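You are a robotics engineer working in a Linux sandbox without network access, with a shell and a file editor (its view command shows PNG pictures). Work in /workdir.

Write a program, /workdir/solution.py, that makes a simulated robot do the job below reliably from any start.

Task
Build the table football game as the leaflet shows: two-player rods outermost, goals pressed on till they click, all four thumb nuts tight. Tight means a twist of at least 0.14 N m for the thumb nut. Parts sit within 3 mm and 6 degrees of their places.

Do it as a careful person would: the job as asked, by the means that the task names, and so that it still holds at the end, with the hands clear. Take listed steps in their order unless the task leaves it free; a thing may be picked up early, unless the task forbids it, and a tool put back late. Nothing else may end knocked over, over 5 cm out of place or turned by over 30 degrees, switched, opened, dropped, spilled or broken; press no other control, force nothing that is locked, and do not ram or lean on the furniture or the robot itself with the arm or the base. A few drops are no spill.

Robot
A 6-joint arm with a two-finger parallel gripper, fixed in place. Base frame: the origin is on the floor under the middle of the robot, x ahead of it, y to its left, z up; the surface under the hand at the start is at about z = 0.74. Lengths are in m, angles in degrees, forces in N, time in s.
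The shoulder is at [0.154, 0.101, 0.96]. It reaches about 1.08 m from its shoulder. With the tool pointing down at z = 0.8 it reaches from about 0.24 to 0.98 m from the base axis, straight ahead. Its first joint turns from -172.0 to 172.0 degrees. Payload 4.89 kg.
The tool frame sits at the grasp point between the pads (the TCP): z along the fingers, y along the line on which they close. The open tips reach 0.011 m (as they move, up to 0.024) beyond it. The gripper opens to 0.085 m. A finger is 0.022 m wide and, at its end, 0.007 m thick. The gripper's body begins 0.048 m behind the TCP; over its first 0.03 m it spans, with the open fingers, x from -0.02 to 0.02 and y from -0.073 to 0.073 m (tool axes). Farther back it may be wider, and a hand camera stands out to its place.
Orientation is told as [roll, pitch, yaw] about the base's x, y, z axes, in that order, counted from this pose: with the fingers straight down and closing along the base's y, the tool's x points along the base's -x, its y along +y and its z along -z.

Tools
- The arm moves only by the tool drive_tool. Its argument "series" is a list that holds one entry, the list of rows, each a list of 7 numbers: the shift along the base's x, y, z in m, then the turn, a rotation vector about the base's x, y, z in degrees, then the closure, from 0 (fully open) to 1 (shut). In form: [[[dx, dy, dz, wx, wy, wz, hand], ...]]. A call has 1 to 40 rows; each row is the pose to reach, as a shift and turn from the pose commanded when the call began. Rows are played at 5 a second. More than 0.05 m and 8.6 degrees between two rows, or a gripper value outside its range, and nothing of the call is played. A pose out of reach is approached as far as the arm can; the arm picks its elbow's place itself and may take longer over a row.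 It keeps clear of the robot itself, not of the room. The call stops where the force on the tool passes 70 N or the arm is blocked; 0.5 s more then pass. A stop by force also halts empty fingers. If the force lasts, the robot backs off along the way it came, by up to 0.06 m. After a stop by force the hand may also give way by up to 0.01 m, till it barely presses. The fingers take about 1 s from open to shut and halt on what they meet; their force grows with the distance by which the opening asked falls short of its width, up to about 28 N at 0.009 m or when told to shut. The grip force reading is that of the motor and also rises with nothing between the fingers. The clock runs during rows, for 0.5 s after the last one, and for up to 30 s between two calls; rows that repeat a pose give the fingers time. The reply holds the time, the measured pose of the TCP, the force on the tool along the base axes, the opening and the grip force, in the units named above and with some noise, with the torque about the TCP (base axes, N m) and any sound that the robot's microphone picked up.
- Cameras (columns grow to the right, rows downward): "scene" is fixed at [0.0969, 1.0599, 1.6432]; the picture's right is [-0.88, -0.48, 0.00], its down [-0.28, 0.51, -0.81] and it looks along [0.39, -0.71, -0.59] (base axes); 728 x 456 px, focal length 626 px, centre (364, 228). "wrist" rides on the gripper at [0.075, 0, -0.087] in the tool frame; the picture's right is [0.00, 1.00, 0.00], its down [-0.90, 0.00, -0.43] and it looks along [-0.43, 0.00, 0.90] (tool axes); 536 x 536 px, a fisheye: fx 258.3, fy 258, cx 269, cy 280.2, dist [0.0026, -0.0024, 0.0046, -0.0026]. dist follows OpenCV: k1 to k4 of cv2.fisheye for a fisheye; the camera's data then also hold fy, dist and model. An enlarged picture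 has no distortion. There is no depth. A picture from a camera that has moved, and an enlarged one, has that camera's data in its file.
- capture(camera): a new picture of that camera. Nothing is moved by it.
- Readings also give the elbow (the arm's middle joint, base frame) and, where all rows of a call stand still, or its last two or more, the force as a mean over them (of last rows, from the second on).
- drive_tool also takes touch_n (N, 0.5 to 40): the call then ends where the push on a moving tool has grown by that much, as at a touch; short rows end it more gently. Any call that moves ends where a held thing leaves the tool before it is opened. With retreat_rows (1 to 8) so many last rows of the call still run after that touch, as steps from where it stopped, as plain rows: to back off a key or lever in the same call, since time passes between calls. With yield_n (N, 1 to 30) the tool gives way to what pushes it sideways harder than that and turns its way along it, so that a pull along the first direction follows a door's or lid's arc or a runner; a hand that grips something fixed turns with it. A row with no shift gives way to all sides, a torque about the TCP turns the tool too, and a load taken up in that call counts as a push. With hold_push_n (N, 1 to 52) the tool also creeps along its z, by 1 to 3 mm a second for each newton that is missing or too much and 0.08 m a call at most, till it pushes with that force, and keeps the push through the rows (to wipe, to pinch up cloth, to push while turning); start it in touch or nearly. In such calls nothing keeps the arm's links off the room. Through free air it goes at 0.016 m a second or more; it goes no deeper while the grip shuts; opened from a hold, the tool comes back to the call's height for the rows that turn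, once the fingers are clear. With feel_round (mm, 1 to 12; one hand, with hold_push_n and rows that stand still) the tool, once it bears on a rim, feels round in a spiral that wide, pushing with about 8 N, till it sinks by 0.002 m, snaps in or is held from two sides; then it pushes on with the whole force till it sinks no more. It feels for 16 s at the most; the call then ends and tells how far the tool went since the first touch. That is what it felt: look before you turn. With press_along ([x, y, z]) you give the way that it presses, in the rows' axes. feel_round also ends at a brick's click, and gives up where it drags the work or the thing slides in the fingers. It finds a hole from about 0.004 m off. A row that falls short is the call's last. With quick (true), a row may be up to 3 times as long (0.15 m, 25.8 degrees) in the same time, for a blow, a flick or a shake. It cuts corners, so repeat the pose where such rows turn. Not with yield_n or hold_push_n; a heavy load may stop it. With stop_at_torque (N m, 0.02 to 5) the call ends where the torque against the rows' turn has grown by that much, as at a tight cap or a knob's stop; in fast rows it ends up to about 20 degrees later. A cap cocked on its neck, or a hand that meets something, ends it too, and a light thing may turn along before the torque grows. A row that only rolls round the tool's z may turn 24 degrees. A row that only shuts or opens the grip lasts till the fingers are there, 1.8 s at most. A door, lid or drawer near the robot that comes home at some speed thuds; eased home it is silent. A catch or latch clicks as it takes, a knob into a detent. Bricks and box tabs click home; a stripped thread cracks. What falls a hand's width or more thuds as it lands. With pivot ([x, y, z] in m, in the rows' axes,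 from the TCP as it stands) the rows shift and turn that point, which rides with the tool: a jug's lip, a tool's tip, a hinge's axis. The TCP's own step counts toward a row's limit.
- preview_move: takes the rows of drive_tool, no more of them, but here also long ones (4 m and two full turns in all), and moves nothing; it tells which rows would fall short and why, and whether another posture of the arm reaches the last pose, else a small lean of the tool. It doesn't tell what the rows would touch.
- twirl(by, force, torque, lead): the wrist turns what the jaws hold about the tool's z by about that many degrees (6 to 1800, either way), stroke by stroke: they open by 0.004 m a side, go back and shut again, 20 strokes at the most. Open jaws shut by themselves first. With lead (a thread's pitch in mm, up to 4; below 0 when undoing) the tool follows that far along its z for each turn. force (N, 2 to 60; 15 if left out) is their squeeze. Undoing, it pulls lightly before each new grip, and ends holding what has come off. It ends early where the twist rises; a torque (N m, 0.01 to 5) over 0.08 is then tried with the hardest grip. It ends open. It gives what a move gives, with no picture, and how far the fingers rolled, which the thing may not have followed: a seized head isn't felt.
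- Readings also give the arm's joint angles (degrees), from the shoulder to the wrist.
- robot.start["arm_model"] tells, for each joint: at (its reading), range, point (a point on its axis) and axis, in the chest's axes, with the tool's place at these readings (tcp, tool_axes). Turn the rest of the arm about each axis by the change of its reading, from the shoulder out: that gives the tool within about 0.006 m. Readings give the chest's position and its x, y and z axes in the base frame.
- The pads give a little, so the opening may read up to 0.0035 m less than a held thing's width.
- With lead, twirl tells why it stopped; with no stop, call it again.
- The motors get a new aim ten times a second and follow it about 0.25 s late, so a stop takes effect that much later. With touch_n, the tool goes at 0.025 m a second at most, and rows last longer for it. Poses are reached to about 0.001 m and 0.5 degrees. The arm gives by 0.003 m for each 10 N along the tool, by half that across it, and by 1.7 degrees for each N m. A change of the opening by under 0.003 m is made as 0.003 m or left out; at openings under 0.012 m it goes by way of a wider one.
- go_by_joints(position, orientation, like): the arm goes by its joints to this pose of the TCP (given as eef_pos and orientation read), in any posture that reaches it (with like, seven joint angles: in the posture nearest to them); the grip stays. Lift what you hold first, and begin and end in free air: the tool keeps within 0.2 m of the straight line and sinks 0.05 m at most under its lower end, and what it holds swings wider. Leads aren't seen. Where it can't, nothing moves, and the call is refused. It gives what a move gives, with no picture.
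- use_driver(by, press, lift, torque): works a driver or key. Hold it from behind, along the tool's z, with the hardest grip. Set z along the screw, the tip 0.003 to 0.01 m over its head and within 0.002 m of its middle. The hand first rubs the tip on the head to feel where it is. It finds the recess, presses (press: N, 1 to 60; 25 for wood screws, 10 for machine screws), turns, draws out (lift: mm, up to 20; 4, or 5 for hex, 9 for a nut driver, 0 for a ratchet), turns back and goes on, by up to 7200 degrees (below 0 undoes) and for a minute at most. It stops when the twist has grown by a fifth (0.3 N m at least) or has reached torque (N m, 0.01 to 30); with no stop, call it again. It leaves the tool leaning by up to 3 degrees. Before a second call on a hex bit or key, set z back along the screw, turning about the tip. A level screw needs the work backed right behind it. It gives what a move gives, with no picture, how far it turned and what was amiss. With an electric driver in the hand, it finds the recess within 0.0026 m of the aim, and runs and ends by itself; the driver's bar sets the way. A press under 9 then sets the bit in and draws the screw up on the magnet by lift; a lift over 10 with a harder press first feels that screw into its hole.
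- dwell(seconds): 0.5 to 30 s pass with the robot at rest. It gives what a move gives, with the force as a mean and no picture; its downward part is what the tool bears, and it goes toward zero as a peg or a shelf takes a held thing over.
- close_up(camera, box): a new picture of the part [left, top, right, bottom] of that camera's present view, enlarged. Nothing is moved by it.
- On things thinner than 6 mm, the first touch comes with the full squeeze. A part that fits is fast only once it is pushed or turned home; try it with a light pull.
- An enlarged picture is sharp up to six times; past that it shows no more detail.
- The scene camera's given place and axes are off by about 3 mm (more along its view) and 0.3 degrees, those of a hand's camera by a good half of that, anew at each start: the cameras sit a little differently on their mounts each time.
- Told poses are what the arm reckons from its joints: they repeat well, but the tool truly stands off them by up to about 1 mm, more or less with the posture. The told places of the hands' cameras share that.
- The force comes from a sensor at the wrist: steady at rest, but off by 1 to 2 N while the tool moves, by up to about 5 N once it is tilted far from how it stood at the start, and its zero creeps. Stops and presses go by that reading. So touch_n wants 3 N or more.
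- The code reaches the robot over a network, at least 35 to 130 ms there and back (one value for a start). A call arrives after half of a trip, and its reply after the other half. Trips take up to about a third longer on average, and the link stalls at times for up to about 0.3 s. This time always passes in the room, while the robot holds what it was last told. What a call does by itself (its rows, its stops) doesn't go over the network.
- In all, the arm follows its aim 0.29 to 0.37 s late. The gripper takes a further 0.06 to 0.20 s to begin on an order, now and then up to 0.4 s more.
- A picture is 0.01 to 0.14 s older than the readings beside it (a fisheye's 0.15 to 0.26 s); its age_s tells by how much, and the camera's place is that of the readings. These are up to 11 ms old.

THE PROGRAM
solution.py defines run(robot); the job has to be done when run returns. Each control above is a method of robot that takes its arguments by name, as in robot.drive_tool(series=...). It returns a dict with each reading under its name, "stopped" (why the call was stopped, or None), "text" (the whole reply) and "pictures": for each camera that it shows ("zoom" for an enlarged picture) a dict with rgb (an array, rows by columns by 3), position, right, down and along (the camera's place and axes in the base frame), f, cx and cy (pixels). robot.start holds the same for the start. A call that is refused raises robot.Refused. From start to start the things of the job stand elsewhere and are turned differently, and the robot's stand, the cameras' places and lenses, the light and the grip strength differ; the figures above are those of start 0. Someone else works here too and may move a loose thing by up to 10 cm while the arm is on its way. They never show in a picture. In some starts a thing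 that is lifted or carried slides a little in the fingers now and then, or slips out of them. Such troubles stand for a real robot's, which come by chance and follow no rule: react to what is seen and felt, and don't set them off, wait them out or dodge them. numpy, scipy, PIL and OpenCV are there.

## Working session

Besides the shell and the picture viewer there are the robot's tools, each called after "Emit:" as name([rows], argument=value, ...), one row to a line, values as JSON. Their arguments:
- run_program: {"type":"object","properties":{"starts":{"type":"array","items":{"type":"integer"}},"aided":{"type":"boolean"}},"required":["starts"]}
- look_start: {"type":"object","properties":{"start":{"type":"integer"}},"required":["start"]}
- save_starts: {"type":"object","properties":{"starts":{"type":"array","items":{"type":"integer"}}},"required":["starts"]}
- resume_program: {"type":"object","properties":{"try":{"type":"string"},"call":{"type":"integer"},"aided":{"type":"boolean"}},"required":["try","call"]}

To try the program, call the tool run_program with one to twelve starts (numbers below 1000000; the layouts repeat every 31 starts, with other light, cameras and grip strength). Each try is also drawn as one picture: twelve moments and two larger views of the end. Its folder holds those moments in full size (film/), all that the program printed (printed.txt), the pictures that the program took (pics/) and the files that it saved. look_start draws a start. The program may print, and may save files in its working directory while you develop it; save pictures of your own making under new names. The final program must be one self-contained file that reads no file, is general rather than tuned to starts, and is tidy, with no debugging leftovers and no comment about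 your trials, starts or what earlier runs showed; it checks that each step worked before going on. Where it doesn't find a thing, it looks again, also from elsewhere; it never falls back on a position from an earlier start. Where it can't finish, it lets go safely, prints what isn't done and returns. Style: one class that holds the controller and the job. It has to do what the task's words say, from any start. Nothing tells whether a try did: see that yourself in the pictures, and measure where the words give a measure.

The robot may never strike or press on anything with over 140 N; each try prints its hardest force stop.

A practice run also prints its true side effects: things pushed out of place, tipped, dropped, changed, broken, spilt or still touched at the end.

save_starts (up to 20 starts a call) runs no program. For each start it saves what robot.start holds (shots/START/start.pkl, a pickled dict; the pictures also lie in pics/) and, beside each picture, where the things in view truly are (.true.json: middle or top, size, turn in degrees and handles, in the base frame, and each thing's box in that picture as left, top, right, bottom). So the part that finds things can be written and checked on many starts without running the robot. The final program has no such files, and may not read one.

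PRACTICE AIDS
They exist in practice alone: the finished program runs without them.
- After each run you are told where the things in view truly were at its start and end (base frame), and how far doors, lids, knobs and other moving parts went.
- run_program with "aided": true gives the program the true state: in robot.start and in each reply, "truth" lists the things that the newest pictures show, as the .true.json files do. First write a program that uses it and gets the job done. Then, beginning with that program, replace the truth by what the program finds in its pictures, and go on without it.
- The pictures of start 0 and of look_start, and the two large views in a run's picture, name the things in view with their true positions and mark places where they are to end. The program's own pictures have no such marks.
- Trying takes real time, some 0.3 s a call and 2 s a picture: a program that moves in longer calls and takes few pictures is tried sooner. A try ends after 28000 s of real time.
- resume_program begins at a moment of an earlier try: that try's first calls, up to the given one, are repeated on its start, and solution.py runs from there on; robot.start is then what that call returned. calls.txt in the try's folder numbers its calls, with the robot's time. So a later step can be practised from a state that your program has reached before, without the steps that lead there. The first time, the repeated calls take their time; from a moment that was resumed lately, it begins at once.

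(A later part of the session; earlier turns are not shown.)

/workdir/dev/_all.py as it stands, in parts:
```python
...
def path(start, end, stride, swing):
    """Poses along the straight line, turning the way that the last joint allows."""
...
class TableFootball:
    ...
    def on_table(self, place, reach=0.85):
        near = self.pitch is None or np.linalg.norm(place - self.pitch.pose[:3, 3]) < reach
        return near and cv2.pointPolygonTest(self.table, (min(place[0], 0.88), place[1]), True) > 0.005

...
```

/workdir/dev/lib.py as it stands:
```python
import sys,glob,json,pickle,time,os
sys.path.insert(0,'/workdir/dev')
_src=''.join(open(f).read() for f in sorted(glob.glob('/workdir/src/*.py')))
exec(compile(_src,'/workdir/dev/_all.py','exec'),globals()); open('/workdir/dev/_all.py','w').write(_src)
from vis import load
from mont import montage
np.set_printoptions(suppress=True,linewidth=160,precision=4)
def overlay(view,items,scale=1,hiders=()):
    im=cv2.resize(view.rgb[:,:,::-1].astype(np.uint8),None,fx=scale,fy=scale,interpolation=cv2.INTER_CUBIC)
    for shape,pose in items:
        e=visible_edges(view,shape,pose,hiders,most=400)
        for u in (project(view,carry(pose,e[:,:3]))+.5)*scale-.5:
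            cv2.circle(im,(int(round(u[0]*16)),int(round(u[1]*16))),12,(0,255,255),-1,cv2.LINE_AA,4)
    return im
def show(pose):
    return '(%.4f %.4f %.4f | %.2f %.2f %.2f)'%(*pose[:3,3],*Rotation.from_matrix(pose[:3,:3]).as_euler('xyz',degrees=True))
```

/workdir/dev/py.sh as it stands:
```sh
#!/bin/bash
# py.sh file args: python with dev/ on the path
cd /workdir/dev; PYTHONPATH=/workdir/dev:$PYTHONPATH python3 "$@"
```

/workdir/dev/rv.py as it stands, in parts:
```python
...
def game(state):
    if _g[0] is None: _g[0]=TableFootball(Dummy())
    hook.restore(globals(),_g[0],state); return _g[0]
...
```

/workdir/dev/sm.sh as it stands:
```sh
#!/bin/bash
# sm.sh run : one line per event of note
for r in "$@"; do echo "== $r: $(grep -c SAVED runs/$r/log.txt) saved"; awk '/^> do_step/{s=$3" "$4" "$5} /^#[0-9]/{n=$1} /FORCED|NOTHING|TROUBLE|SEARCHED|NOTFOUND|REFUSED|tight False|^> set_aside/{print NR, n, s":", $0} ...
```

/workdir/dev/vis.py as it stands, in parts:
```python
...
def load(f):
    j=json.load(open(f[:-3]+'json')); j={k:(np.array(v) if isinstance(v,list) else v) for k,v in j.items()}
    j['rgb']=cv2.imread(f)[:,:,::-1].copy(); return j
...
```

Emit:
run_program(starts=[36,37,38,39,40,41,42,43,44,45,46,47])

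```text
start 36: the program ran to its end; ended at 1476 s after 483 calls; force stops 0; side effects: none; picture: runs/024_start36/film.png
truly, at the start (base frame, m): end wall middle [0.886, -0.356, 0.768], turned -20.0 degrees; side wall middle [0.588, -0.465, 0.773], turned -4.0 degrees; top rail middle [0.581, -0.575, 0.769], turned -4.0 degrees; red score bar middle [0.715, 0.438, 0.753], turned -9.0 degrees; small white ball middle [0.704, 0.555, 0.75], turned 92.0 degrees; end wall middle [0.427, -0.233, 0.768], turned -167.0 degrees; side wall middle [0.584, -0.521, 0.773], turned -4.0 degrees; top rail middle [0.577, -0.629, 0.769], turned -4.0 degrees; blue score bar middle [0.391, 0.299, 0.753], turned -4.0 degrees; small white ball middle [0.771, 0.542, 0.75], turned 120.0 degrees; red two-player rod middle [0.656, 0.244, 0.78], turned -93.0 degrees; blue three-player rod middle [0.661, 0.344, 0.78], turned -93.0 degrees; red three-player rod middle [0.461, 0.028, 0.768], turned -16.0 degrees; blue two-player rod middle [0.659, 0.294, 0.78], turned -93.0 degrees; red goal middle [0.586, 0.414, 0.757], turned -88.0 degrees; blue goal middle [0.435, 0.451, 0.757], turned -145.0 degrees
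truly, at the end (base frame, m): end wall middle [0.662, 0.085, 0.788], turned -90.0 degrees; side wall middle [0.575, -0.06, 0.785], turned 90.0 degrees; top rail middle [0.751, -0.06, 0.815], turned 90.0 degrees; red score bar middle [0.662, 0.085, 0.823], turned -90.0 degrees; small white ball middle [0.575, -0.061, 0.828], turned 45.0 degrees; end wall middle [0.663, -0.205, 0.788], turned 90.0 degrees; side wall middle [0.751, -0.06, 0.785], turned 90.0 degrees; top rail middle [0.575, -0.061, 0.815], turned 90.0 degrees; blue score bar middle [0.662, -0.205, 0.823], turned -90.0 degrees; red two-player rod middle [0.637, 0.036, 0.793], turned -90.0 degrees; blue three-player rod middle [0.688, -0.028, 0.793], turned 90.0 degrees; red three-player rod middle [0.637, -0.092, 0.793], turned -90.0 degrees; blue two-player rod middle [0.689, -0.156, 0.793], turned 90.0 degrees; red goal middle [0.663, 0.113, 0.777], turned -90.0 degrees; blue goal middle [0.662, -0.234, 0.777], turned -90.0 degrees; thumb nut middle [0.574, -0.205, 0.826], turned 50.0 degrees
Not done: []

start 37: the program ran to its end; ended at 1548 s after 519 calls; force stops 0; side effects: none; picture: runs/024_start37/film.png
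truly, at the start (base frame, m): end wall middle [0.555, -0.294, 0.768], turned 89.0 degrees; side wall middle [0.595, -0.428, 0.773], turned 0.0 degrees; top rail middle [0.595, -0.538, 0.769], turned 0.0 degrees; red score bar middle [0.678, 0.522, 0.753], turned 176.0 degrees; small white ball middle [0.799, 0.435, 0.762], turned 17.0 degrees; end wall middle [0.733, -0.338, 0.768], turned -88.0 degrees; side wall middle [0.595, -0.484, 0.773], turned 0.0 degrees; top rail middle [0.595, -0.592, 0.769], turned 0.0 degrees; blue score bar middle [0.459, 0.517, 0.753], turned -86.0 degrees; small white ball middle [0.802, 0.124, 0.75], turned -126.0 degrees; red two-player rod middle [0.601, 0.446, 0.771], turned 93.0 degrees; blue three-player rod middle [0.669, 0.364, 0.78], turned -91.0 degrees; red three-player rod middle [0.489, 0.025, 0.768], turned 8.0 degrees; blue two-player rod middle [0.668, 0.314, 0.78], turned -91.0 degrees; red goal middle [0.473, 0.582, 0.757], turned -111.0 degrees; blue goal middle [0.831, 0.616, 0.757], turned 122.0 degrees
truly, at the end (base frame, m): end wall middle [0.663, -0.205, 0.788], turned 90.0 degrees; side wall middle [0.751, -0.06, 0.785], turned -90.0 degrees; top rail middle [0.751, -0.06, 0.815], turned 90.0 degrees; red score bar middle [0.663, 0.085, 0.823], turned -90.0 degrees; small white ball middle [0.576, -0.061, 0.828], turned -30.0 degrees; end wall middle [0.662, 0.085, 0.788], turned -90.0 degrees; side wall middle [0.575, -0.06, 0.785], turned 90.0 degrees; top rail middle [0.576, -0.061, 0.815], turned 90.0 degrees; blue score bar middle [0.663, -0.205, 0.823], turned -89.0 degrees; small white ball middle [0.751, -0.06, 0.828], turned -173.0 degrees; red two-player rod middle [0.637, 0.036, 0.793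], turned -90.0 degrees; blue three-player rod middle [0.689, -0.028, 0.793], turned 90.0 degrees; red three-player rod middle [0.638, -0.092, 0.793], turned -90.0 degrees; blue two-player rod middle [0.689, -0.155, 0.793], turned 90.0 degrees; red goal middle [0.662, 0.114, 0.777], turned -89.0 degrees; blue goal middle [0.663, -0.233, 0.777], turned -90.0 degrees
thumb nut: it is no longer between the fingers
Not done: []

start 38: the program ran to its end; ended at 1519 s after 480 calls; force stops 0; side effects: none; picture: runs/024_start38/film.png
truly, at the start (base frame, m): end wall middle [0.96, -0.263, 0.768], turned 173.0 degrees; side wall middle [0.671, -0.609, 0.773], turned -10.0 degrees; top rail middle [0.651, -0.717, 0.769], turned -10.0 degrees; red score bar middle [0.558, 0.311, 0.753], turned 12.0 degrees; small white ball middle [0.719, 0.375, 0.75], turned -145.0 degrees; end wall middle [0.724, -0.523, 0.768], turned -81.0 degrees; side wall middle [0.661, -0.664, 0.773], turned -10.0 degrees; top rail middle [0.642, -0.77, 0.769], turned -10.0 degrees; blue score bar middle [0.417, 0.19, 0.753], turned -173.0 degrees; small white ball middle [0.762, 0.316, 0.762], turned 38.0 degrees; red two-player rod middle [0.656, 0.089, 0.78], turned -84.0 degrees; blue three-player rod middle [0.646, 0.189, 0.78], turned -84.0 degrees; red three-player rod middle [0.662, 0.039, 0.78], turned -84.0 degrees; blue two-player rod middle [0.651, 0.139, 0.78], turned -84.0 degrees; red goal middle [0.453, 0.378, 0.757], turned 165.0 degrees; blue goal middle [0.674, 0.275, 0.757], turned -104.0 degrees
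truly, at the end (base frame, m): end wall middle [0.662, -0.355, 0.788], turned 90.0 degrees; side wall middle [0.75, -0.21, 0.785], turned -90.0 degrees; top rail middle [0.75, -0.21, 0.815], turned 90.0 degrees; red score bar middle [0.663, -0.066, 0.823], turned -90.0 degrees; small white ball middle [0.75, -0.21, 0.828], turned 124.0 degrees; end wall middle [0.662, -0.066, 0.788], turned -90.0 degrees; side wall middle [0.575, -0.211, 0.785], turned 90.0 degrees; top rail middle [0.575, -0.211, 0.815], turned 90.0 degrees; blue score bar middle [0.662, -0.355, 0.823], turned -90.0 degrees; small white ball middle [0.575, -0.211, 0.828], turned -7.0 degrees; red two-player rod middle [0.637, -0.114, 0.793], turned -90.0 degrees; blue three-player rod middle [0.688, -0.178, 0.793], turned 90.0 degrees; red three-player rod middle [0.637, -0.242, 0.793], turned -90.0 degrees; blue two-player rod middle [0.688, -0.306, 0.793], turned 90.0 degrees; red goal middle [0.662, -0.037, 0.777], turned -90.0 degrees; blue goal middle [0.663, -0.384, 0.777], turned -90.0 degrees
Not done: []

start 39: the program ran to its end; ended at 1705 s after 548 calls; force stops 0; side effects: none; picture: runs/024_start39/film.png
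truly, at the start (base frame, m): end wall middle [0.627, -0.351, 0.768], turned 100.0 degrees; side wall middle [0.656, -0.43, 0.773], turned 3.0 degrees; top rail middle [0.662, -0.54, 0.769], turned 3.0 degrees; red score bar middle [0.781, 0.573, 0.753], turned -170.0 degrees; small white ball middle [0.611, 0.504, 0.75], turned 53.0 degrees; end wall middle [0.797, -0.163, 0.768], turned 177.0 degrees; side wall middle [0.659, -0.486, 0.773], turned 3.0 degrees; top rail middle [0.665, -0.594, 0.769], turned 3.0 degrees; blue score bar middle [0.508, 0.569, 0.753], turned 85.0 degrees; small white ball middle [0.704, 0.486, 0.75], turned -146.0 degrees; red two-player rod middle [0.66, 0.23, 0.78], turned -89.0 degrees; blue three-player rod middle [0.658, 0.33, 0.78], turned -89.0 degrees; red three-player rod middle [0.482, 0.042, 0.768], turned 8.0 degrees; blue two-player rod middle [0.659, 0.28, 0.78], turned -89.0 degrees; red goal middle [0.431, 0.451, 0.757], turned 159.0 degrees; blue goal middle [0.664, 0.413, 0.757], turned -84.0 degrees
truly, at the end (base frame, m): end wall middle [0.663, 0.084, 0.788], turned -90.0 degrees; side wall middle [0.751, -0.06, 0.785], turned -90.0 degrees; top rail middle [0.751, -0.06, 0.815], turned 90.0 degrees; red score bar middle [0.663, 0.084, 0.823], turned -90.0 degrees; small white ball middle [0.575, -0.061, 0.828], turned 7.0 degrees; end wall middle [0.663, -0.205, 0.788], turned 90.0 degrees; side wall middle [0.575, -0.061, 0.785], turned 90.0 degrees; top rail middle [0.575, -0.061, 0.815], turned 90.0 degrees; blue score bar middle [0.663, -0.205, 0.823], turned -90.0 degrees; small white ball middle [0.751, -0.06, 0.828], turned -56.0 degrees; red two-player rod middle [0.638, 0.035, 0.793], turned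 -90.0 degrees; blue three-player rod middle [0.688, -0.028, 0.793], turned 90.0 degrees; red three-player rod middle [0.637, -0.093, 0.793], turned -90.0 degrees; blue two-player rod middle [0.689, -0.156, 0.793], turned 90.0 degrees; red goal middle [0.663, 0.113, 0.777], turned -90.0 degrees; blue goal middle [0.663, -0.234, 0.777], turned -90.0 degrees
end wall: it has left the fingers
red three-player rod: it has left the fingers
thumb nut: it has left the fingers
Not done: []

start 40: the program ran to its end; ended at 1595 s after 504 calls; force stops 0; side effects: none; picture: runs/024_start40/film.png
truly, at the start (base frame, m): end wall middle [0.516, -0.104, 0.768], turned 28.0 degrees; side wall middle [0.606, -0.43, 0.773], turned -3.0 degrees; top rail middle [0.599, -0.54, 0.769], turned -3.0 degrees; red score bar middle [0.475, 0.15, 0.753], turned -140.0 degrees; small white ball middle [0.756, 0.386, 0.75], turned 105.0 degrees; end wall middle [0.979, -0.426, 0.768], turned -67.0 degrees; side wall middle [0.602, -0.486, 0.773], turned -3.0 degrees; top rail middle [0.596, -0.594, 0.769], turned -3.0 degrees; blue score bar middle [0.592, 0.45, 0.753], turned 174.0 degrees; small white ball middle [0.771, 0.346, 0.75], turned 158.0 degrees; red two-player rod middle [0.697, 0.15, 0.78], turned -90.0 degrees; blue three-player rod middle [0.697, 0.25, 0.78], turned -90.0 degrees; red three-player rod middle [0.697, 0.1, 0.78], turned -90.0 degrees; blue two-player rod middle [0.697, 0.2, 0.78], turned -90.0 degrees; red goal middle [0.67, 0.332, 0.757], turned -106.0 degrees; blue goal middle [0.744, 0.5, 0.757], turned 131.0 degrees
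truly, at the end (base frame, m): end wall middle [0.712, -0.016, 0.788], turned -90.0 degrees; side wall middle [0.8, -0.161, 0.785], turned 90.0 degrees; top rail middle [0.801, -0.161, 0.815], turned 90.0 degrees; red score bar middle [0.713, -0.016, 0.823], turned -90.0 degrees; small white ball middle [0.801, -0.161, 0.828], turned -164.0 degrees; end wall middle [0.712, -0.306, 0.788], turned 90.0 degrees; side wall middle [0.625, -0.161, 0.785], turned 90.0 degrees; top rail middle [0.625, -0.16, 0.815], turned 90.0 degrees; blue score bar middle [0.713, -0.305, 0.823], turned -90.0 degrees; small white ball middle [0.625, -0.16, 0.828], turned 115.0 degrees; red two-player rod middle [0.688, -0.065, 0.793], turned -90.0 degrees; blue three-player rod middle [0.738, -0.129, 0.793], turned 90.0 degrees; red three-player rod middle [0.687, -0.192, 0.793], turned -90.0 degrees; blue two-player rod middle [0.738, -0.256, 0.793], turned 90.0 degrees; red goal middle [0.713, 0.013, 0.777], turned -90.0 degrees; blue goal middle [0.712, -0.334, 0.777], turned -91.0 degrees
thumb nut: it is no longer between the fingers
Not done: []

start 41: the program ran to its end; ended at 1873 s after 607 calls; force stops 0; side effects: none; picture: runs/024_start41/film.png
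truly, at the start (base frame, m): end wall middle [0.566, -0.19, 0.768], turned 5.0 degrees; side wall middle [0.724, -0.449, 0.773], turned -18.0 degrees; top rail middle [0.69, -0.553, 0.769], turned -18.0 degrees; red score bar middle [0.708, 0.527, 0.753], turned -53.0 degrees; small white ball middle [0.633, 0.602, 0.75], turned -61.0 degrees; end wall middle [0.767, -0.332, 0.768], turned -88.0 degrees; side wall middle [0.706, -0.502, 0.773], turned -18.0 degrees; top rail middle [0.673, -0.605, 0.769], turned -18.0 degrees; blue score bar middle [0.551, 0.103, 0.753], turned -145.0 degrees; red two-player rod middle [0.708, 0.259, 0.78], turned -87.0 degrees; blue three-player rod middle [0.702, 0.359, 0.78], turned -87.0 degrees; red three-player rod middle [0.726, 0.196, 0.778], turned -97.0 degrees; blue two-player rod middle [0.705, 0.309, 0.78], turned -87.0 degrees; red goal middle [0.491, 0.349, 0.757], turned -87.0 degrees; blue goal middle [0.888, 0.583, 0.757], turned 135.0 degrees; thumb nut middle [0.878, -0.082, 0.746], turned -15.0 degrees
truly, at the end (base frame, m): end wall middle [0.713, -0.205, 0.788], turned 90.0 degrees; side wall middle [0.625, -0.06, 0.785], turned 90.0 degrees; top rail middle [0.801, -0.06, 0.815], turned 90.0 degrees; red score bar middle [0.712, 0.085, 0.823], turned -90.0 degrees; small white ball middle [0.801, -0.06, 0.828], turned 166.0 degrees; end wall middle [0.713, 0.085, 0.788], turned -90.0 degrees; side wall middle [0.801, -0.06, 0.785], turned -90.0 degrees; top rail middle [0.625, -0.06, 0.815], turned 90.0 degrees; blue score bar middle [0.713, -0.205, 0.823], turned -90.0 degrees; small white ball middle [0.625, -0.06, 0.828], turned -169.0 degrees; red two-player rod middle [0.687, 0.036, 0.793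], turned -90.0 degrees; blue three-player rod middle [0.738, -0.028, 0.793], turned 90.0 degrees; red three-player rod middle [0.688, -0.092, 0.793], turned -90.0 degrees; blue two-player rod middle [0.738, -0.156, 0.793], turned 90.0 degrees; red goal middle [0.713, 0.114, 0.777], turned -90.0 degrees; blue goal middle [0.713, -0.233, 0.777], turned -90.0 degrees
blue three-player rod: it has left the fingers
blue two-player rod: it has left the fingers
Not done: []

start 42: the program ran to its end; ended at 1700 s after 568 calls; force stops 0; side effects: none; picture: runs/024_start42/film.png
truly, at the start (base frame, m): end wall middle [0.637, -0.488, 0.768], turned 91.0 degrees; side wall middle [0.639, -0.576, 0.773], turned -11.0 degrees; top rail middle [0.617, -0.684, 0.769], turned -11.0 degrees; red score bar middle [0.649, 0.445, 0.753], turned 93.0 degrees; small white ball middle [0.917, 0.461, 0.75], turned -20.0 degrees; end wall middle [0.937, -0.514, 0.768], turned 110.0 degrees; side wall middle [0.628, -0.631, 0.773], turned -11.0 degrees; top rail middle [0.607, -0.737, 0.769], turned -11.0 degrees; blue score bar middle [0.554, 0.368, 0.753], turned -68.0 degrees; small white ball middle [0.769, 0.408, 0.75], turned -156.0 degrees; red two-player rod middle [0.716, 0.094, 0.78], turned -80.0 degrees; blue three-player rod middle [0.7, 0.193, 0.78], turned -80.0 degrees; red three-player rod middle [0.519, 0.138, 0.768], turned -3.0 degrees; blue two-player rod middle [0.708, 0.144, 0.78], turned -80.0 degrees; red goal middle [0.608, 0.307, 0.757], turned -88.0 degrees; blue goal middle [0.726, 0.306, 0.757], turned -24.0 degrees
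truly, at the end (base frame, m): end wall middle [0.712, -0.065, 0.788], turned -90.0 degrees; side wall middle [0.801, -0.209, 0.785], turned -90.0 degrees; top rail middle [0.801, -0.21, 0.815], turned 90.0 degrees; red score bar middle [0.712, -0.065, 0.823], turned -90.0 degrees; small white ball middle [0.624, -0.21, 0.828], turned -17.0 degrees; end wall middle [0.713, -0.354, 0.788], turned 90.0 degrees; side wall middle [0.625, -0.209, 0.785], turned 90.0 degrees; top rail middle [0.624, -0.21, 0.815], turned 90.0 degrees; blue score bar middle [0.713, -0.354, 0.823], turned -90.0 degrees; small white ball middle [0.801, -0.21, 0.828], turned 114.0 degrees; red two-player rod middle [0.686, -0.113, 0.793], turned -90.0 degrees; blue three-player rod middle [0.738, -0.177, 0.793], turned 90.0 degrees; red three-player rod middle [0.687, -0.241, 0.793], turned -90.0 degrees; blue two-player rod middle [0.738, -0.305, 0.793], turned 90.0 degrees; red goal middle [0.712, -0.036, 0.777], turned -90.0 degrees; blue goal middle [0.713, -0.383, 0.777], turned -90.0 degrees
red score bar: it is not seen clearly
Not done: []

start 43: the program ran to its end; ended at 1674 s after 525 calls; force stops 0; side effects: none; picture: runs/024_start43/film.png
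truly, at the start (base frame, m): end wall middle [0.653, -0.309, 0.768], turned 91.0 degrees; side wall middle [0.576, -0.432, 0.773], turned 10.0 degrees; top rail middle [0.596, -0.54, 0.769], turned 10.0 degrees; red score bar middle [0.518, 0.577, 0.753], turned 6.0 degrees; small white ball middle [0.507, 0.448, 0.75], turned 84.0 degrees; end wall middle [0.568, -0.349, 0.768], turned -90.0 degrees; side wall middle [0.586, -0.487, 0.773], turned 10.0 degrees; top rail middle [0.605, -0.593, 0.769], turned 10.0 degrees; blue score bar middle [0.412, 0.49, 0.753], turned -87.0 degrees; small white ball middle [0.537, 0.389, 0.75], turned -139.0 degrees; red two-player rod middle [0.647, 0.25, 0.78], turned -90.0 degrees; blue three-player rod middle [0.647, 0.35, 0.78], turned -90.0 degrees; red three-player rod middle [0.647, 0.2, 0.78], turned -90.0 degrees; blue two-player rod middle [0.647, 0.3, 0.78], turned -90.0 degrees; red goal middle [0.412, 0.381, 0.757], turned 168.0 degrees; blue goal middle [0.743, 0.604, 0.757], turned 107.0 degrees
truly, at the end (base frame, m): end wall middle [0.663, -0.205, 0.788], turned 90.0 degrees; side wall middle [0.751, -0.06, 0.785], turned -90.0 degrees; top rail middle [0.752, -0.06, 0.815], turned 90.0 degrees; red score bar middle [0.663, 0.084, 0.823], turned -90.0 degrees; small white ball middle [0.752, -0.06, 0.828], turned -3.0 degrees; end wall middle [0.662, 0.084, 0.788], turned -90.0 degrees; side wall middle [0.575, -0.061, 0.785], turned 90.0 degrees; top rail middle [0.575, -0.06, 0.815], turned 90.0 degrees; blue score bar middle [0.663, -0.206, 0.823], turned -90.0 degrees; small white ball middle [0.575, -0.06, 0.828], turned 179.0 degrees; red two-player rod middle [0.638, 0.035, 0.793], turned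 -90.0 degrees; blue three-player rod middle [0.689, -0.029, 0.793], turned 90.0 degrees; red three-player rod middle [0.639, -0.093, 0.793], turned -90.0 degrees; blue two-player rod middle [0.688, -0.156, 0.793], turned 90.0 degrees; red goal middle [0.662, 0.113, 0.777], turned -90.0 degrees; blue goal middle [0.663, -0.234, 0.777], turned -90.0 degrees
red goal: it has slid in the fingers
blue goal: it is the other way round
blue goal: it is the other way round
blue goal: it has slid in the fingers
blue three-player rod: it has left the fingers
thumb nut: it is no longer between the fingers
Not done: []

start 44: the program ran to its end; ended at 1536 s after 495 calls; force stops 0; side effects: none; picture: runs/024_start44/film.png
truly, at the start (base frame, m): end wall middle [0.649, -0.304, 0.768], turned 88.0 degrees; side wall middle [0.605, -0.455, 0.773], turned -13.0 degrees; top rail middle [0.581, -0.562, 0.769], turned -13.0 degrees; red score bar middle [0.784, 0.622, 0.753], turned -76.0 degrees; small white ball middle [0.668, 0.566, 0.75], turned 121.0 degrees; end wall middle [0.651, -0.362, 0.768], turned -91.0 degrees; side wall middle [0.593, -0.509, 0.773], turned -13.0 degrees; top rail middle [0.57, -0.615, 0.769], turned -13.0 degrees; blue score bar middle [0.803, 0.547, 0.753], turned 80.0 degrees; small white ball middle [0.605, 0.57, 0.75], turned -143.0 degrees; red two-player rod middle [0.606, 0.229, 0.78], turned -89.0 degrees; blue three-player rod middle [0.605, 0.329, 0.78], turned -89.0 degrees; red three-player rod middle [0.607, 0.179, 0.78], turned -89.0 degrees; blue two-player rod middle [0.605, 0.279, 0.78], turned -89.0 degrees; red goal middle [0.445, 0.43, 0.757], turned -82.0 degrees; blue goal middle [0.601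, 0.479, 0.757], turned -96.0 degrees
truly, at the end (base frame, m): end wall middle [0.664, -0.205, 0.788], turned 90.0 degrees; side wall middle [0.751, -0.06, 0.785], turned -90.0 degrees; top rail middle [0.751, -0.06, 0.815], turned 90.0 degrees; red score bar middle [0.662, 0.084, 0.823], turned -90.0 degrees; small white ball middle [0.751, -0.06, 0.828], turned -149.0 degrees; end wall middle [0.662, 0.085, 0.788], turned -90.0 degrees; side wall middle [0.575, -0.061, 0.785], turned 90.0 degrees; top rail middle [0.575, -0.06, 0.815], turned 90.0 degrees; blue score bar middle [0.664, -0.205, 0.823], turned -90.0 degrees; small white ball middle [0.575, -0.06, 0.828], turned 172.0 degrees; red two-player rod middle [0.637, 0.036, 0.793], turned -90.0 degrees; blue three-player rod middle [0.688, -0.028, 0.793], turned 90.0 degrees; red three-player rod middle [0.638, -0.092, 0.793], turned -90.0 degrees; blue two-player rod middle [0.689, -0.156, 0.793], turned 90.0 degrees; red goal middle [0.662, 0.114, 0.777], turned -90.0 degrees; blue goal middle [0.663, -0.233, 0.777], turned -90.0 degrees
Not done: []

start 45: the program ran to its end; ended at 641 s after 318 calls; force stops 0; side effects: none; picture: runs/024_start45/film.png
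truly, at the start (base frame, m): end wall middle [0.687, -0.358, 0.768], turned 90.0 degrees; side wall middle [0.73, -0.491, 0.773], turned 15.0 degrees; top rail middle [0.757, -0.598, 0.769], turned 15.0 degrees; red score bar middle [0.435, 0.272, 0.753], turned 74.0 degrees; small white ball middle [0.418, 0.325, 0.75], turned -138.0 degrees; end wall middle [0.663, -0.407, 0.768], turned -92.0 degrees; side wall middle [0.744, -0.545, 0.773], turned 15.0 degrees; top rail middle [0.771, -0.65, 0.769], turned 15.0 degrees; blue score bar middle [0.58, 0.397, 0.753], turned 106.0 degrees; small white ball middle [0.803, 0.315, 0.75], turned 60.0 degrees; red two-player rod middle [0.65, 0.198, 0.78], turned -86.0 degrees; blue three-player rod middle [0.556, 0.5, 0.768], turned 92.0 degrees; red three-player rod middle [0.468, -0.107, 0.768], turned 19.0 degrees; blue two-player rod middle [0.647, 0.248, 0.78], turned -86.0 degrees; red goal middle [0.82, 0.548, 0.757], turned 121.0 degrees; blue goal middle [0.696, 0.417, 0.757], turned -145.0 degrees
truly, at the end (base frame, m): end wall middle [0.663, -0.255, 0.788], turned 90.0 degrees; side wall middle [0.575, -0.111, 0.785], turned 90.0 degrees; top rail middle [0.751, -0.11, 0.815], turned 90.0 degrees; red score bar middle [0.435, 0.272, 0.753], turned 74.0 degrees; small white ball middle [0.418, 0.325, 0.75], turned -138.0 degrees; end wall middle [0.663, 0.035, 0.788], turned -90.0 degrees; side wall middle [0.751, -0.11, 0.785], turned -90.0 degrees; top rail middle [0.771, -0.65, 0.769], turned 15.0 degrees; blue score bar middle [0.58, 0.397, 0.753], turned 106.0 degrees; small white ball middle [0.803, 0.315, 0.75], turned 60.0 degrees; red two-player rod middle [0.638, -0.014, 0.793], turned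 -90.0 degrees; blue three-player rod middle [0.689, -0.078, 0.793], turned 90.0 degrees; red three-player rod middle [0.638, -0.142, 0.793], turned -90.0 degrees; blue two-player rod middle [0.688, -0.206, 0.793], turned 90.0 degrees; red goal middle [0.663, 0.063, 0.777], turned -90.0 degrees; blue goal middle [0.663, -0.284, 0.777], turned -90.0 degrees
the top rail is not to be seen
Not done: ['top rail', 'thumb nut', 'thumb nut', 'thumb nut', 'thumb nut', 'red score bar', 'blue score bar', 'ball', 'ball']

start 46: the program ran to its end; ended at 1570 s after 502 calls; force stops 0; side effects: none; picture: runs/024_start46/film.png
truly, at the start (base frame, m): end wall middle [0.666, -0.483, 0.768], turned 91.0 degrees; side wall middle [0.619, -0.569, 0.773], turned -20.0 degrees; top rail middle [0.581, -0.673, 0.769], turned -20.0 degrees; red score bar middle [0.681, 0.344, 0.753], turned 22.0 degrees; small white ball middle [0.501, 0.41, 0.75], turned -6.0 degrees; end wall middle [0.414, -0.265, 0.768], turned 2.0 degrees; side wall middle [0.6, -0.622, 0.773], turned -20.0 degrees; top rail middle [0.563, -0.724, 0.769], turned -20.0 degrees; blue score bar middle [0.429, 0.274, 0.753], turned -173.0 degrees; red two-player rod middle [0.648, 0.116, 0.78], turned -92.0 degrees; blue three-player rod middle [0.651, 0.216, 0.78], turned -92.0 degrees; red three-player rod middle [0.647, 0.066, 0.78], turned -92.0 degrees; blue two-player rod middle [0.649, 0.166, 0.78], turned -92.0 degrees; red goal middle [0.589, 0.317, 0.757], turned 75.0 degrees; blue goal middle [0.412, 0.426, 0.757], turned -112.0 degrees; thumb nut middle [0.835, -0.378, 0.746], turned -27.0 degrees
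truly, at the end (base frame, m): end wall middle [0.663, -0.355, 0.788], turned 90.0 degrees; side wall middle [0.575, -0.21, 0.785], turned 90.0 degrees; top rail middle [0.751, -0.21, 0.815], turned 90.0 degrees; red score bar middle [0.663, -0.066, 0.823], turned -90.0 degrees; small white ball middle [0.575, -0.211, 0.828], turned -97.0 degrees; end wall middle [0.663, -0.065, 0.788], turned -90.0 degrees; side wall middle [0.751, -0.21, 0.785], turned -90.0 degrees; top rail middle [0.575, -0.211, 0.815], turned 90.0 degrees; blue score bar middle [0.663, -0.355, 0.823], turned -90.0 degrees; small white ball middle [0.751, -0.21, 0.828], turned 136.0 degrees; red two-player rod middle [0.638, -0.114, 0.793], turned -90.0 degrees; blue three-player rod middle [0.689, -0.178, 0.793], turned 90.0 degrees; red three-player rod middle [0.638, -0.242, 0.793], turned -90.0 degrees; blue two-player rod middle [0.688, -0.306, 0.793], turned 90.0 degrees; red goal middle [0.663, -0.037, 0.777], turned -90.0 degrees; thumb nut middle [0.751, -0.355, 0.826], turned 131.0 degrees
Not done: []

start 47: the program ran to its end; ended at 1531 s after 480 calls; force stops 0; side effects: none; picture: runs/024_start47/film.png
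truly, at the start (base frame, m): end wall middle [0.677, -0.344, 0.768], turned 92.0 degrees; side wall middle [0.712, -0.442, 0.773], turned 1.0 degrees; top rail middle [0.714, -0.552, 0.769], turned 1.0 degrees; red score bar middle [0.578, 0.472, 0.753], turned -145.0 degrees; small white ball middle [0.557, 0.341, 0.75], turned -132.0 degrees; end wall middle [0.936, -0.249, 0.768], turned 169.0 degrees; side wall middle [0.713, -0.498, 0.773], turned 1.0 degrees; top rail middle [0.716, -0.606, 0.769], turned 1.0 degrees; blue score bar middle [0.475, 0.342, 0.753], turned 3.0 degrees; small white ball middle [0.646, 0.406, 0.75], turned -124.0 degrees; red two-player rod middle [0.663, 0.184, 0.78], turned -90.0 degrees; blue three-player rod middle [0.663, 0.284, 0.78], turned -90.0 degrees; red three-player rod middle [0.663, 0.134, 0.78], turned -90.0 degrees; blue two-player rod middle [0.663, 0.234, 0.78], turned -90.0 degrees; red goal middle [0.733, 0.509, 0.757], turned 95.0 degrees; blue goal middle [0.396, 0.512, 0.757], turned -109.0 degrees
truly, at the end (base frame, m): end wall middle [0.662, 0.035, 0.788], turned -90.0 degrees; side wall middle [0.751, -0.11, 0.785], turned 90.0 degrees; top rail middle [0.751, -0.11, 0.815], turned 90.0 degrees; red score bar middle [0.662, 0.034, 0.823], turned -90.0 degrees; small white ball middle [0.575, -0.11, 0.828], turned -178.0 degrees; end wall middle [0.664, -0.255, 0.788], turned 90.0 degrees; side wall middle [0.575, -0.111, 0.785], turned 90.0 degrees; top rail middle [0.575, -0.11, 0.815], turned 90.0 degrees; blue score bar middle [0.663, -0.255, 0.823], turned -90.0 degrees; small white ball middle [0.751, -0.11, 0.828], turned 147.0 degrees; red two-player rod middle [0.637, -0.015, 0.793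], turned -90.0 degrees; blue three-player rod middle [0.689, -0.078, 0.793], turned 90.0 degrees; red three-player rod middle [0.638, -0.142, 0.793], turned -90.0 degrees; blue two-player rod middle [0.689, -0.206, 0.793], turned 90.0 degrees; red goal middle [0.662, 0.064, 0.777], turned -90.0 degrees; blue goal middle [0.663, -0.283, 0.777], turned -90.0 degrees
Not done: []
```

```bash
cd /workdir && grep -A32 "correction" runs/024_start45/log.txt | cut -c1-110 | head -30; dev/sm.sh 024_start45 024_start42 024_start43 024_start41 | cut -c1-140
```

```text
  correction (0.0 -1.4 0.1 | -0.02 -0.21 -0.08) back 1.012
   board (663.6 -109.4 760.0 | 0.01 0.02 -89.92)
   leaflet (838.1 266.6 742.6 | 0.02 -0.01 0.43)
   rod rack (675.1 224.9 741.0 | -0.14 -0.11 93.69)
   wall rack (749.7 -564.5 739.9 | 0.06 -0.05 14.64)
   tray (783.6 411.3 738.9 | -0.07 0.11 -0.03)
   peg board (597.3 708.7 739.8 | 0.01 0.07 0.18)
   red goal (819.7 548.6 740.3 | -0.06 0.16 120.83)
   red three-player rod (458.8 -83.2 778.4 | 0.79 -1.32 19.46)
   red two-player rod (676.1 200.2 790.1 | -0.65 0.56 -86.44)
   red score bar (435.5 272.1 740.2 | -0.01 0.01 -105.75)
   blue goal (696.6 417.8 740.3 | -0.08 -0.16 35.30)
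   blue three-player rod (530.6 497.9 777.8 | -0.63 -0.75 91.85)
   blue two-player rod (673.6 249.4 790.5 | -0.34 2.36 -86.93)
   blue score bar (580.5 397.7 740.0 | -0.03 0.02 -74.88)
   end wall (663.5 -406.2 740.5 | 0.03 -0.10 -92.22)
   end wall (687.6 -357.1 740.4 | -0.03 0.27 89.85)
   side wall (730.8 -490.8 747.2 | -0.42 0.01 14.60)
   side wall (744.9 -545.3 747.3 | -0.49 -0.08 14.65)
   top rail (757.7 -596.4 765.2 | 0.09 -0.05 14.66)
   ball (803.1 315.2 740.0 | 0.00 0.00 -89.92)
   ball (418.3 325.1 740.0 | 0.00 0.00 -89.92)
   thumb nut (810.7 -109.8 740.1 | 0.00 0.00 -89.92)
   thumb nut (860.0 -178.8 740.1 | 0.00 0.00 -89.92)
   thumb nut (826.6 -295.0 740.1 | 0.00 0.00 -89.92)
   thumb nut (889.1 -13.4 740.0 | 0.00 0.00 -89.92)
SAVED 18 cpu 31
> do_step end wall
> pick end wall 
#19 t65.6 drive 16 {'quick': True} [662.9, -406.3, 876.6] [0.0, 0.2, -2.3] F [-0.32, 0.38, -0.11] T [-0.05, -0
== 024_start45: 12 saved
179 #89 end wall : > set_aside
304 #157 red goal : > set_aside 
== 024_start42: 21 saved
181 #90 end wall : > set_aside
669 #341 thumb nut : tight False
693 #353 thumb nut : > set_aside 
768 #395 thumb nut : > set_aside 
841 #435 thumb nut : > set_aside 
938 #486 red score bar: TROUBLE it is not seen clearly
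1083 #545 ball : NOTFOUND (1063.9 303.2 740.1 | 0.00 0.00 -89.94) share 0.00 n 0
1097 #553 ball : SEARCHED (916.3 460.7 739.2 | 0.00 0.00 -5.00) share 0.67 n 98 ball v103 cpu 1
== 024_start43: 21 saved
289 #148 red goal : TROUBLE it has slid in the fingers
335 #170 blue goal : TROUBLE it is the other way round
340 #171 blue goal : > set_aside 
363 #182 blue goal : TROUBLE it is the other way round
373 #186 blue goal : TROUBLE it has slid in the fingers
493 #239 blue three-player rod: TROUBLE it has left the fingers
509 #248 blue three-player rod: SEARCHED (672.6 351.8 789.4 | 0.22 -0.65 -90.07) share 0.80 n 1515 blue three-player rod v51 cpu 19
741 #361 thumb nut : TROUBLE it is no longer between the fingers
756 #370 thumb nut : SEARCHED (813.1 -491.4 740.0 | -0.00 -0.06 0.01) share 0.82 n 283 thumb nut v76 cpu 1
872 #434 thumb nut : > set_aside 
== 024_start41: 21 saved
343 #176 blue goal : > set_aside 
479 #239 blue three-player rod: TROUBLE it has left the fingers
495 #248 blue three-player rod: SEARCHED (724.5 360.3 789.4 | 0.06 0.04 -87.42) share 0.78 n 1527 blue three-player rod v50 cpu 16
551 #272 blue two-player rod: TROUBLE it has left the fingers
567 #281 blue two-player rod: SEARCHED (731.9 309.9 788.9 | 0.09 -5.39 -87.73) share 0.78 n 1756 blue two-player rod v60 cpu 16
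813 #409 thumb nut : > set_aside 
884 #449 thumb nut : > set_aside 
1021 #515 ball : NOTFOUND (637.1 600.9 740.1 | 0.00 0.00 -90.19) share 0.50 n 40
1035 #523 ball : NOTHING [0.632 0.601 0.75 ] ball v101 cpu 1
1045 #529 ball : NOTHING [0.813 0.675 0.75 ] ball v104 cpu 1
1055 #535 ball : NOTHING [0.746 0.74 0.75 ] ball v107 cpu 1
1068 #543 ball : SEARCHED (632.4 601.4 739.5 | -0.00 -0.00 0.00) share 0.51 n 104 ball v111 cpu 2
1073 #545 ball : NOTFOUND (632.4 601.4 739.5 | 0.00 0.00 -90.16) share 0.51 n 104
1087 #553 ball : NOTHING [0.634 0.599 0.75 ] ball v116 cpu 1
1097 #559 ball : NOTHING [0.886 0.741 0.75 ] ball v119 cpu 3
1107 #565 ball : NOTHING [0.76 0.722 0.75 ] ball v122 cpu 1
1117 #571 ball : NOTHING [0.798 0.672 0.75 ] ball v125 cpu 2
1130 #579 ball : SEARCHED (632.4 601.6 739.3 | -0.00 -0.00 0.00) share 0.54 n 108 ball v129 cpu 1
```

```bash
cd /workdir && cat > /tmp/v.py <<'EOF'
from rv import *
run='024_start45'; d='/workdir/runs/%s/'%run
pics=sorted(f for f in glob.glob(d+'pics/*_wrist.png') if not os.path.basename(f).startswith('000'))
print(len(pics)); L=open(d+'log.txt').read().split('\n'); i=max(k for k,l in enumerate(L) if l.startswith('> search_for'))
print('\n'.join(x[:120] for x in L[i:i+50] if x.startswith('#') and 'drive' in x))
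ims=[cv2.imread(pics[k]) for k in (0,1,4,-11,-10,-1)]
cv2.imwrite('/tmp/m.jpg',np.vstack([np.hstack(ims[:3]),np.hstack(ims[3:])]))
EOF
dev/py.sh /tmp/v.py; sed -n '/^def search/,/^def right_way/p' src/d_search.py
```

```text
70
#287 t589.9 drive 15 {'quick': True} [683.4, 372.0, 1006.0] [-3.0, -8.6, 71.2] F [-0.7, -0.7, 0.5] T [0.08, -0.11, 0.03]
#288 t592.2 drive 8 {'quick': True} [659.1, 552.1, 1006.4] [-9.8, -0.3, 127.7] F [-1.43, 0.14, 1.22] T [-0.05, -0.24, 0.
#290 t595.3 drive 11 {'quick': True} [708.9, 257.8, 1010.2] [-0.1, -0.2, 106.4] F [-1.69, -0.82, -0.15] T [0.07, -0.25, 
#292 t598.6 drive 12 {'quick': True} [727.5, -61.0, 1010.1] [0.2, 0.0, 79.7] F [-0.86, 0.01, -0.27] T [-0.03, -0.11, 0.0
#294 t601.9 drive 12 {'quick': True} [741.8, -366.3, 1009.8] [0.1, 0.1, 57.0] F [-1.19, -0.78, 0.08] T [0.1, -0.24, 0.01
#296 t605.2 drive 11 {'quick': True} [717.1, -618.9, 1005.7] [-10.1, -0.5, 42.2] F [-0.65, -0.7, 1.33] T [0.11, -0.09, 0
#298 t609.0 drive 14 {'quick': True} [462.5, -718.0, 1010.3] [-0.1, 0.1, -72.1] F [-1.22, -0.24, 0.02] T [0.02, -0.15, 0
#300 t612.2 drive 11 {'quick': True} [471.5, -433.9, 1010.2] [0.0, -0.2, -57.9] F [-1.46, -0.87, 0.14] T [0.1, -0.25, 0.
#302 t615.6 drive 12 {'quick': True} [485.6, -117.9, 1009.8] [0.0, 0.2, -26.5] F [-1.51, -0.78, 0.34] T [0.07, -0.24, 0.
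#304 t618.9 drive 12 {'quick': True} [487.9, 231.9, 1009.6] [0.1, 0.0, 17.1] F [-0.69, 0.1, 0.02] T [0.09, -0.13, 0.02] 
#306 t622.2 drive 12 {'quick': True} [478.9, 577.2, 1009.9] [0.1, -0.2, 42.7] F [-1.44, -0.5, 0.21] T [0.16, -0.2, 0.01]
#308 t626.1 drive 15 {'quick': True} [831.8, 460.7, 988.6] [18.4, 7.2, -77.3] F [-1.44, -0.15, 1.88] T [-0.08, -0.15, 0.
#310 t629.2 drive 11 {'quick': True} [894.7, 179.7, 1010.2] [0.0, 0.0, -97.1] F [-1.3, -0.31, 0.64] T [-0.04, -0.18, 0.0
#312 t632.5 drive 12 {'quick': True} [881.1, -135.1, 1010.2] [-0.1, -0.2, -119.0] F [-0.81, -0.43, -0.07] T [0.03, -0.15
#314 t635.6 drive 11 {'quick': True} [828.2, -407.1, 1003.1] [9.2, 3.8, -137.2] F [-0.66, -1.29, 1.13] T [0.18, -0.15, 0
#316 t638.8 drive 11 {'quick': True} [761.7, -615.6, 966.6] [28.4, 10.9, -148.1] F [-0.61, -1.9, 2.56] T [0.35, 0.02, 0.
#318 t640.6 drive 4  [761.5, -615.7, 1066.0] [28.4, 10.9, -148.1] F [0.0, -1.2, 2.8] T [0.26, 0.12, 0.07] w84.8 g0  
def search(view, shape, rests, known, near=None):
    """The places in the view that look like the model: (match, pose), the best first."""
    plan = evidence(view, shape.colour, known)
    blobs = cv2.morphologyEx(np.uint8(plan > 0), cv2.MORPH_OPEN, np.ones((2, 2)))
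    blobs = cv2.morphologyEx(blobs, cv2.MORPH_CLOSE, np.ones((3, 3)))
    _, _, boxes, middles = cv2.connectedComponentsWithStats(blobs)
    found = []
    for box, middle in zip(boxes[1:], middles[1:] * CELL + PLAN_CORNER):
        if box[4] < 15 or near is not None and np.linalg.norm(middle - near[:2]) > 0.16 + shape.radius:
            continue
        for rest in rests:
            start = shift(*middle - carry(rest, shape.heart)[:2], TABLE) @ rest
            if not 0.12 < box[4] / max((stencil(view, shape, start, shape.colour)[0] > 0).sum(), 1) < 20:
                continue
            yaws = shape.yaws if rest[2, 2] > 0.9 else range(0, 360, 10)
            tries = [slide(view, plan, shape, spun(shape, start, yaw), shape.colour, box) for yaw in yaws]
            match, pose = max(tries, key=lambda one: one[0])
            for step in (0, 5, 2.5, 1.2) if match > 0.15 else ():
                match, pose = max((slide(view, plan, shape, spun(shape, pose, by), shape.colour, reach=5)
                                   for by in {-step, 0, step}), key=lambda one: one[0])
            found.append((match, pose))
    return sorted(found, key=lambda one: -one[0])


def raised_clear(view, shape, pose, known):
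    """Slides a model that would lie within other things up its line of sight, till it rests on them."""
    ray = view.pose[:3, 3] - carry(pose, shape.middle)
    for rise in np.arange(0, 0.033, 0.002):
        if all(gap(shape, shift(*ray * rise / ray[2]) @ pose, *other, 0) > -2.5 * MM for other in known):
            return shift(*ray * (rise and rise + 2 * MM) / ray[2]) @ pose
    return pose


def fit_resting(view, shape, pose, known, reach=5 * MM):
    if shape.slack:
        return fit([view], shape, pose, shape.slack, reach, known)
    return fit([view], shape, pose, (5, 5, 1.5 if shape.period else 0.4, 0.3, 0.3, 3), reach, known, axes=np.eye(4))


def right_way_round(views, shape, pose, known, doubt=0.0):
```

View /tmp/m.jpg

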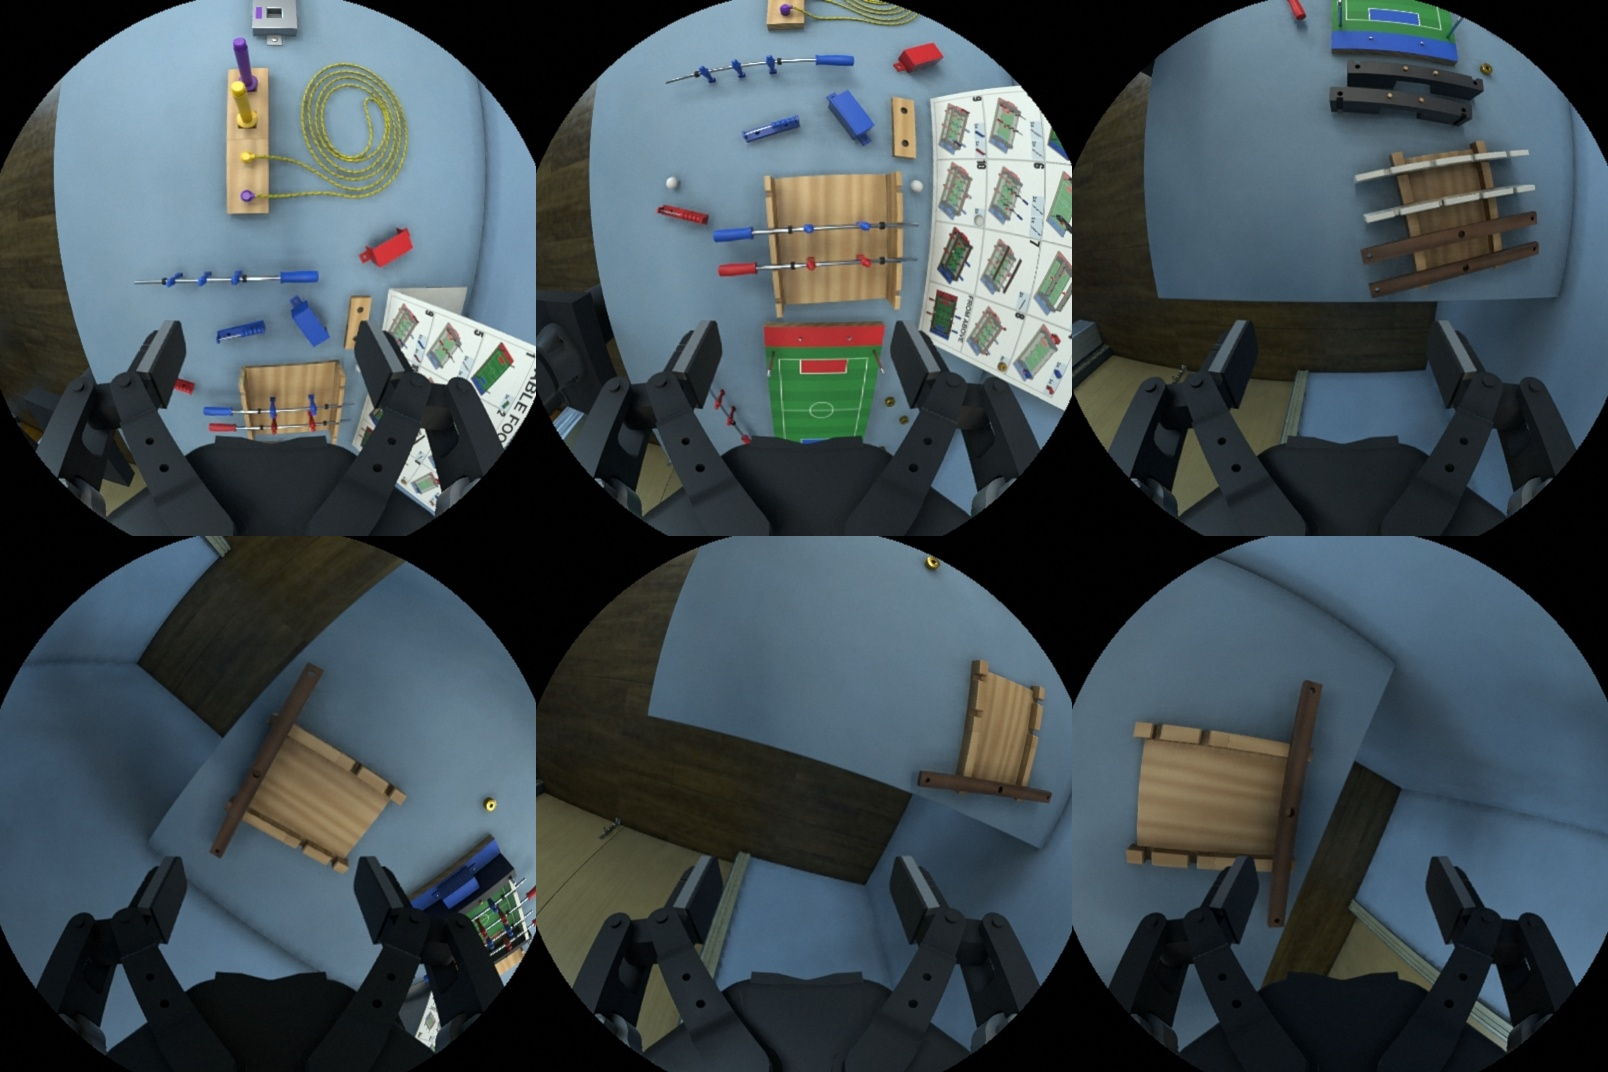

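```bash
cd /workdir && cat > /tmp/v.py <<'EOF'
from rv import *
g=game('/workdir/runs/024_start45/state18.pkl')
print(g.table.reshape(-1,2).round(3).tolist()); print(g.on_table(np.array([.771,-.65,.77])))
for d in sorted(glob.glob('/workdir/runs/02[14]_start*')):
    st=pickle.load(open(d+'/state18.pkl','rb')); t=st['table'].reshape(-1,2)
    m=min((cv2.pointPolygonTest(st['table'],(min(p[0],.88),p[1]),True),x['name']) for x in st['things'] for p in [x['pose'][:3,3]] if x['name']!='peg board')
    print(d[-12:],t.min(0),t.max(0),'%.3f %s'%m,len(st['things']))
EOF
dev/py.sh /tmp/v.py
```

```text
[[0.9179999828338623, 0.9020000100135803], [0.9120000004768372, 0.9049999713897705], [0.8949999809265137, 0.9120000004768372], [0.8820000290870667, 0.9179999828338623], [0.8619999885559082, 0.925000011920929], [0.8479999899864197, 0.9300000071525574], [0.824999988079071, 0.9380000233650208], [0.8080000281333923, 0.9419999718666077], [0.7879999876022339, 0.9480000138282776], [0.777999997138977, 0.949999988079071], [0.7519999742507935, 0.9549999833106995], [0.722000002861023, 0.9599999785423279], [0.7020000219345093, 0.9620000123977661], [0.6779999732971191, 0.9649999737739563], [0.5820000171661377, 0.9649999737739563], [0.5550000071525574, 0.9620000123977661], [0.5350000262260437, 0.9599999785423279], [0.5199999809265137, 0.9580000042915344], [0.5049999952316284, 0.9549999833106995], [0.492000013589859, 0.9520000219345093], [0.4699999988079071, 0.9480000138282776], [0.46000000834465027, 0.9449999928474426], [0.44200000166893005, 0.9399999976158142], [0.42500001192092896, 0.9350000023841858], [0.4180000126361847, 0.9319999814033508], [0.4020000100135803, 0.9279999732971191], [0.38199999928474426, 0.9200000166893005], [0.3580000102519989, 0.9100000262260437], [0.33500000834465027, 0.8999999761581421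], [0.32499998807907104, 0.8949999809265137], [0.29499998688697815, 0.8799999952316284], [0.2720000147819519, 0.8679999709129333], [0.25999999046325684, 0.8600000143051147], [0.24799999594688416, 0.8519999980926514], [0.23999999463558197, 0.8479999899864197], [0.23800000548362732, 0.8450000286102295], [0.23499999940395355, 0.8420000076293945], [0.23199999332427979, 0.03500000014901161], [0.23199999332427979, -0.6819999814033508], [0.23499999940395355, -0.7080000042915344], [0.23999999463558197, -0.7099999785423279], [0.628000020980835, -0.7099999785423279], [0.9179999828338623, -0.550000011920929]]
False
/021_start15 [ 0.225 -0.845] [0.9175 0.9675] 0.038 thumb nut 26
/021_start18 [ 0.315 -0.84 ] [0.9175 0.9675] 0.038 end wall 26
/021_start19 [ 0.2275 -0.84  ] [0.9175 0.9675] 0.038 ball 26
/021_start31 [ 0.23  -0.845] [0.9175 0.965 ] 0.038 end wall 26
/021_start32 [ 0.2725 -0.8425] [0.9175 0.9675] 0.038 leaflet 26
/021_start33 [ 0.3225 -0.85  ] [0.9175 0.97  ] 0.038 blue two-player rod 26
/021_start34 [ 0.23   -0.8475] [0.9175 0.9675] 0.038 end wall 26
/021_start35 [ 0.2275 -0.575 ] [0.9175 0.9625] 0.038 thumb nut 26
/024_start36 [ 0.23   -0.8425] [0.9175 0.9625] 0.038 end wall 25
/024_start37 [ 0.2275 -0.8425] [0.9175 0.9675] 0.038 thumb nut 26
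/024_start38 [ 0.2325 -0.8075] [0.9175 0.965 ] 0.037 top rail 26
/024_start39 [ 0.225  -0.8475] [0.9175 0.9675] 0.038 thumb nut 26
/024_start40 [ 0.2775 -0.7725] [0.9175 0.97  ] 0.038 end wall 26
/024_start41 [ 0.2725 -0.67  ] [0.9175 0.965 ] 0.038 blue goal 26
/024_start42 [ 0.2775 -0.805 ] [0.9175 0.97  ] 0.038 ball 26
/024_start43 [ 0.23   -0.8475] [0.9175 0.9675] 0.043 thumb nut 26
/024_start44 [ 0.23   -0.8475] [0.9175 0.9725] 0.038 thumb nut 26
/024_start45 [ 0.2325 -0.71  ] [0.9175 0.965 ] 0.037 top rail 25
/024_start46 [ 0.2225 -0.8025] [0.9175 0.965 ] 0.038 thumb nut 26
/024_start47 [ 0.23  -0.845] [0.9175 0.9675] 0.038 end wall 26
```

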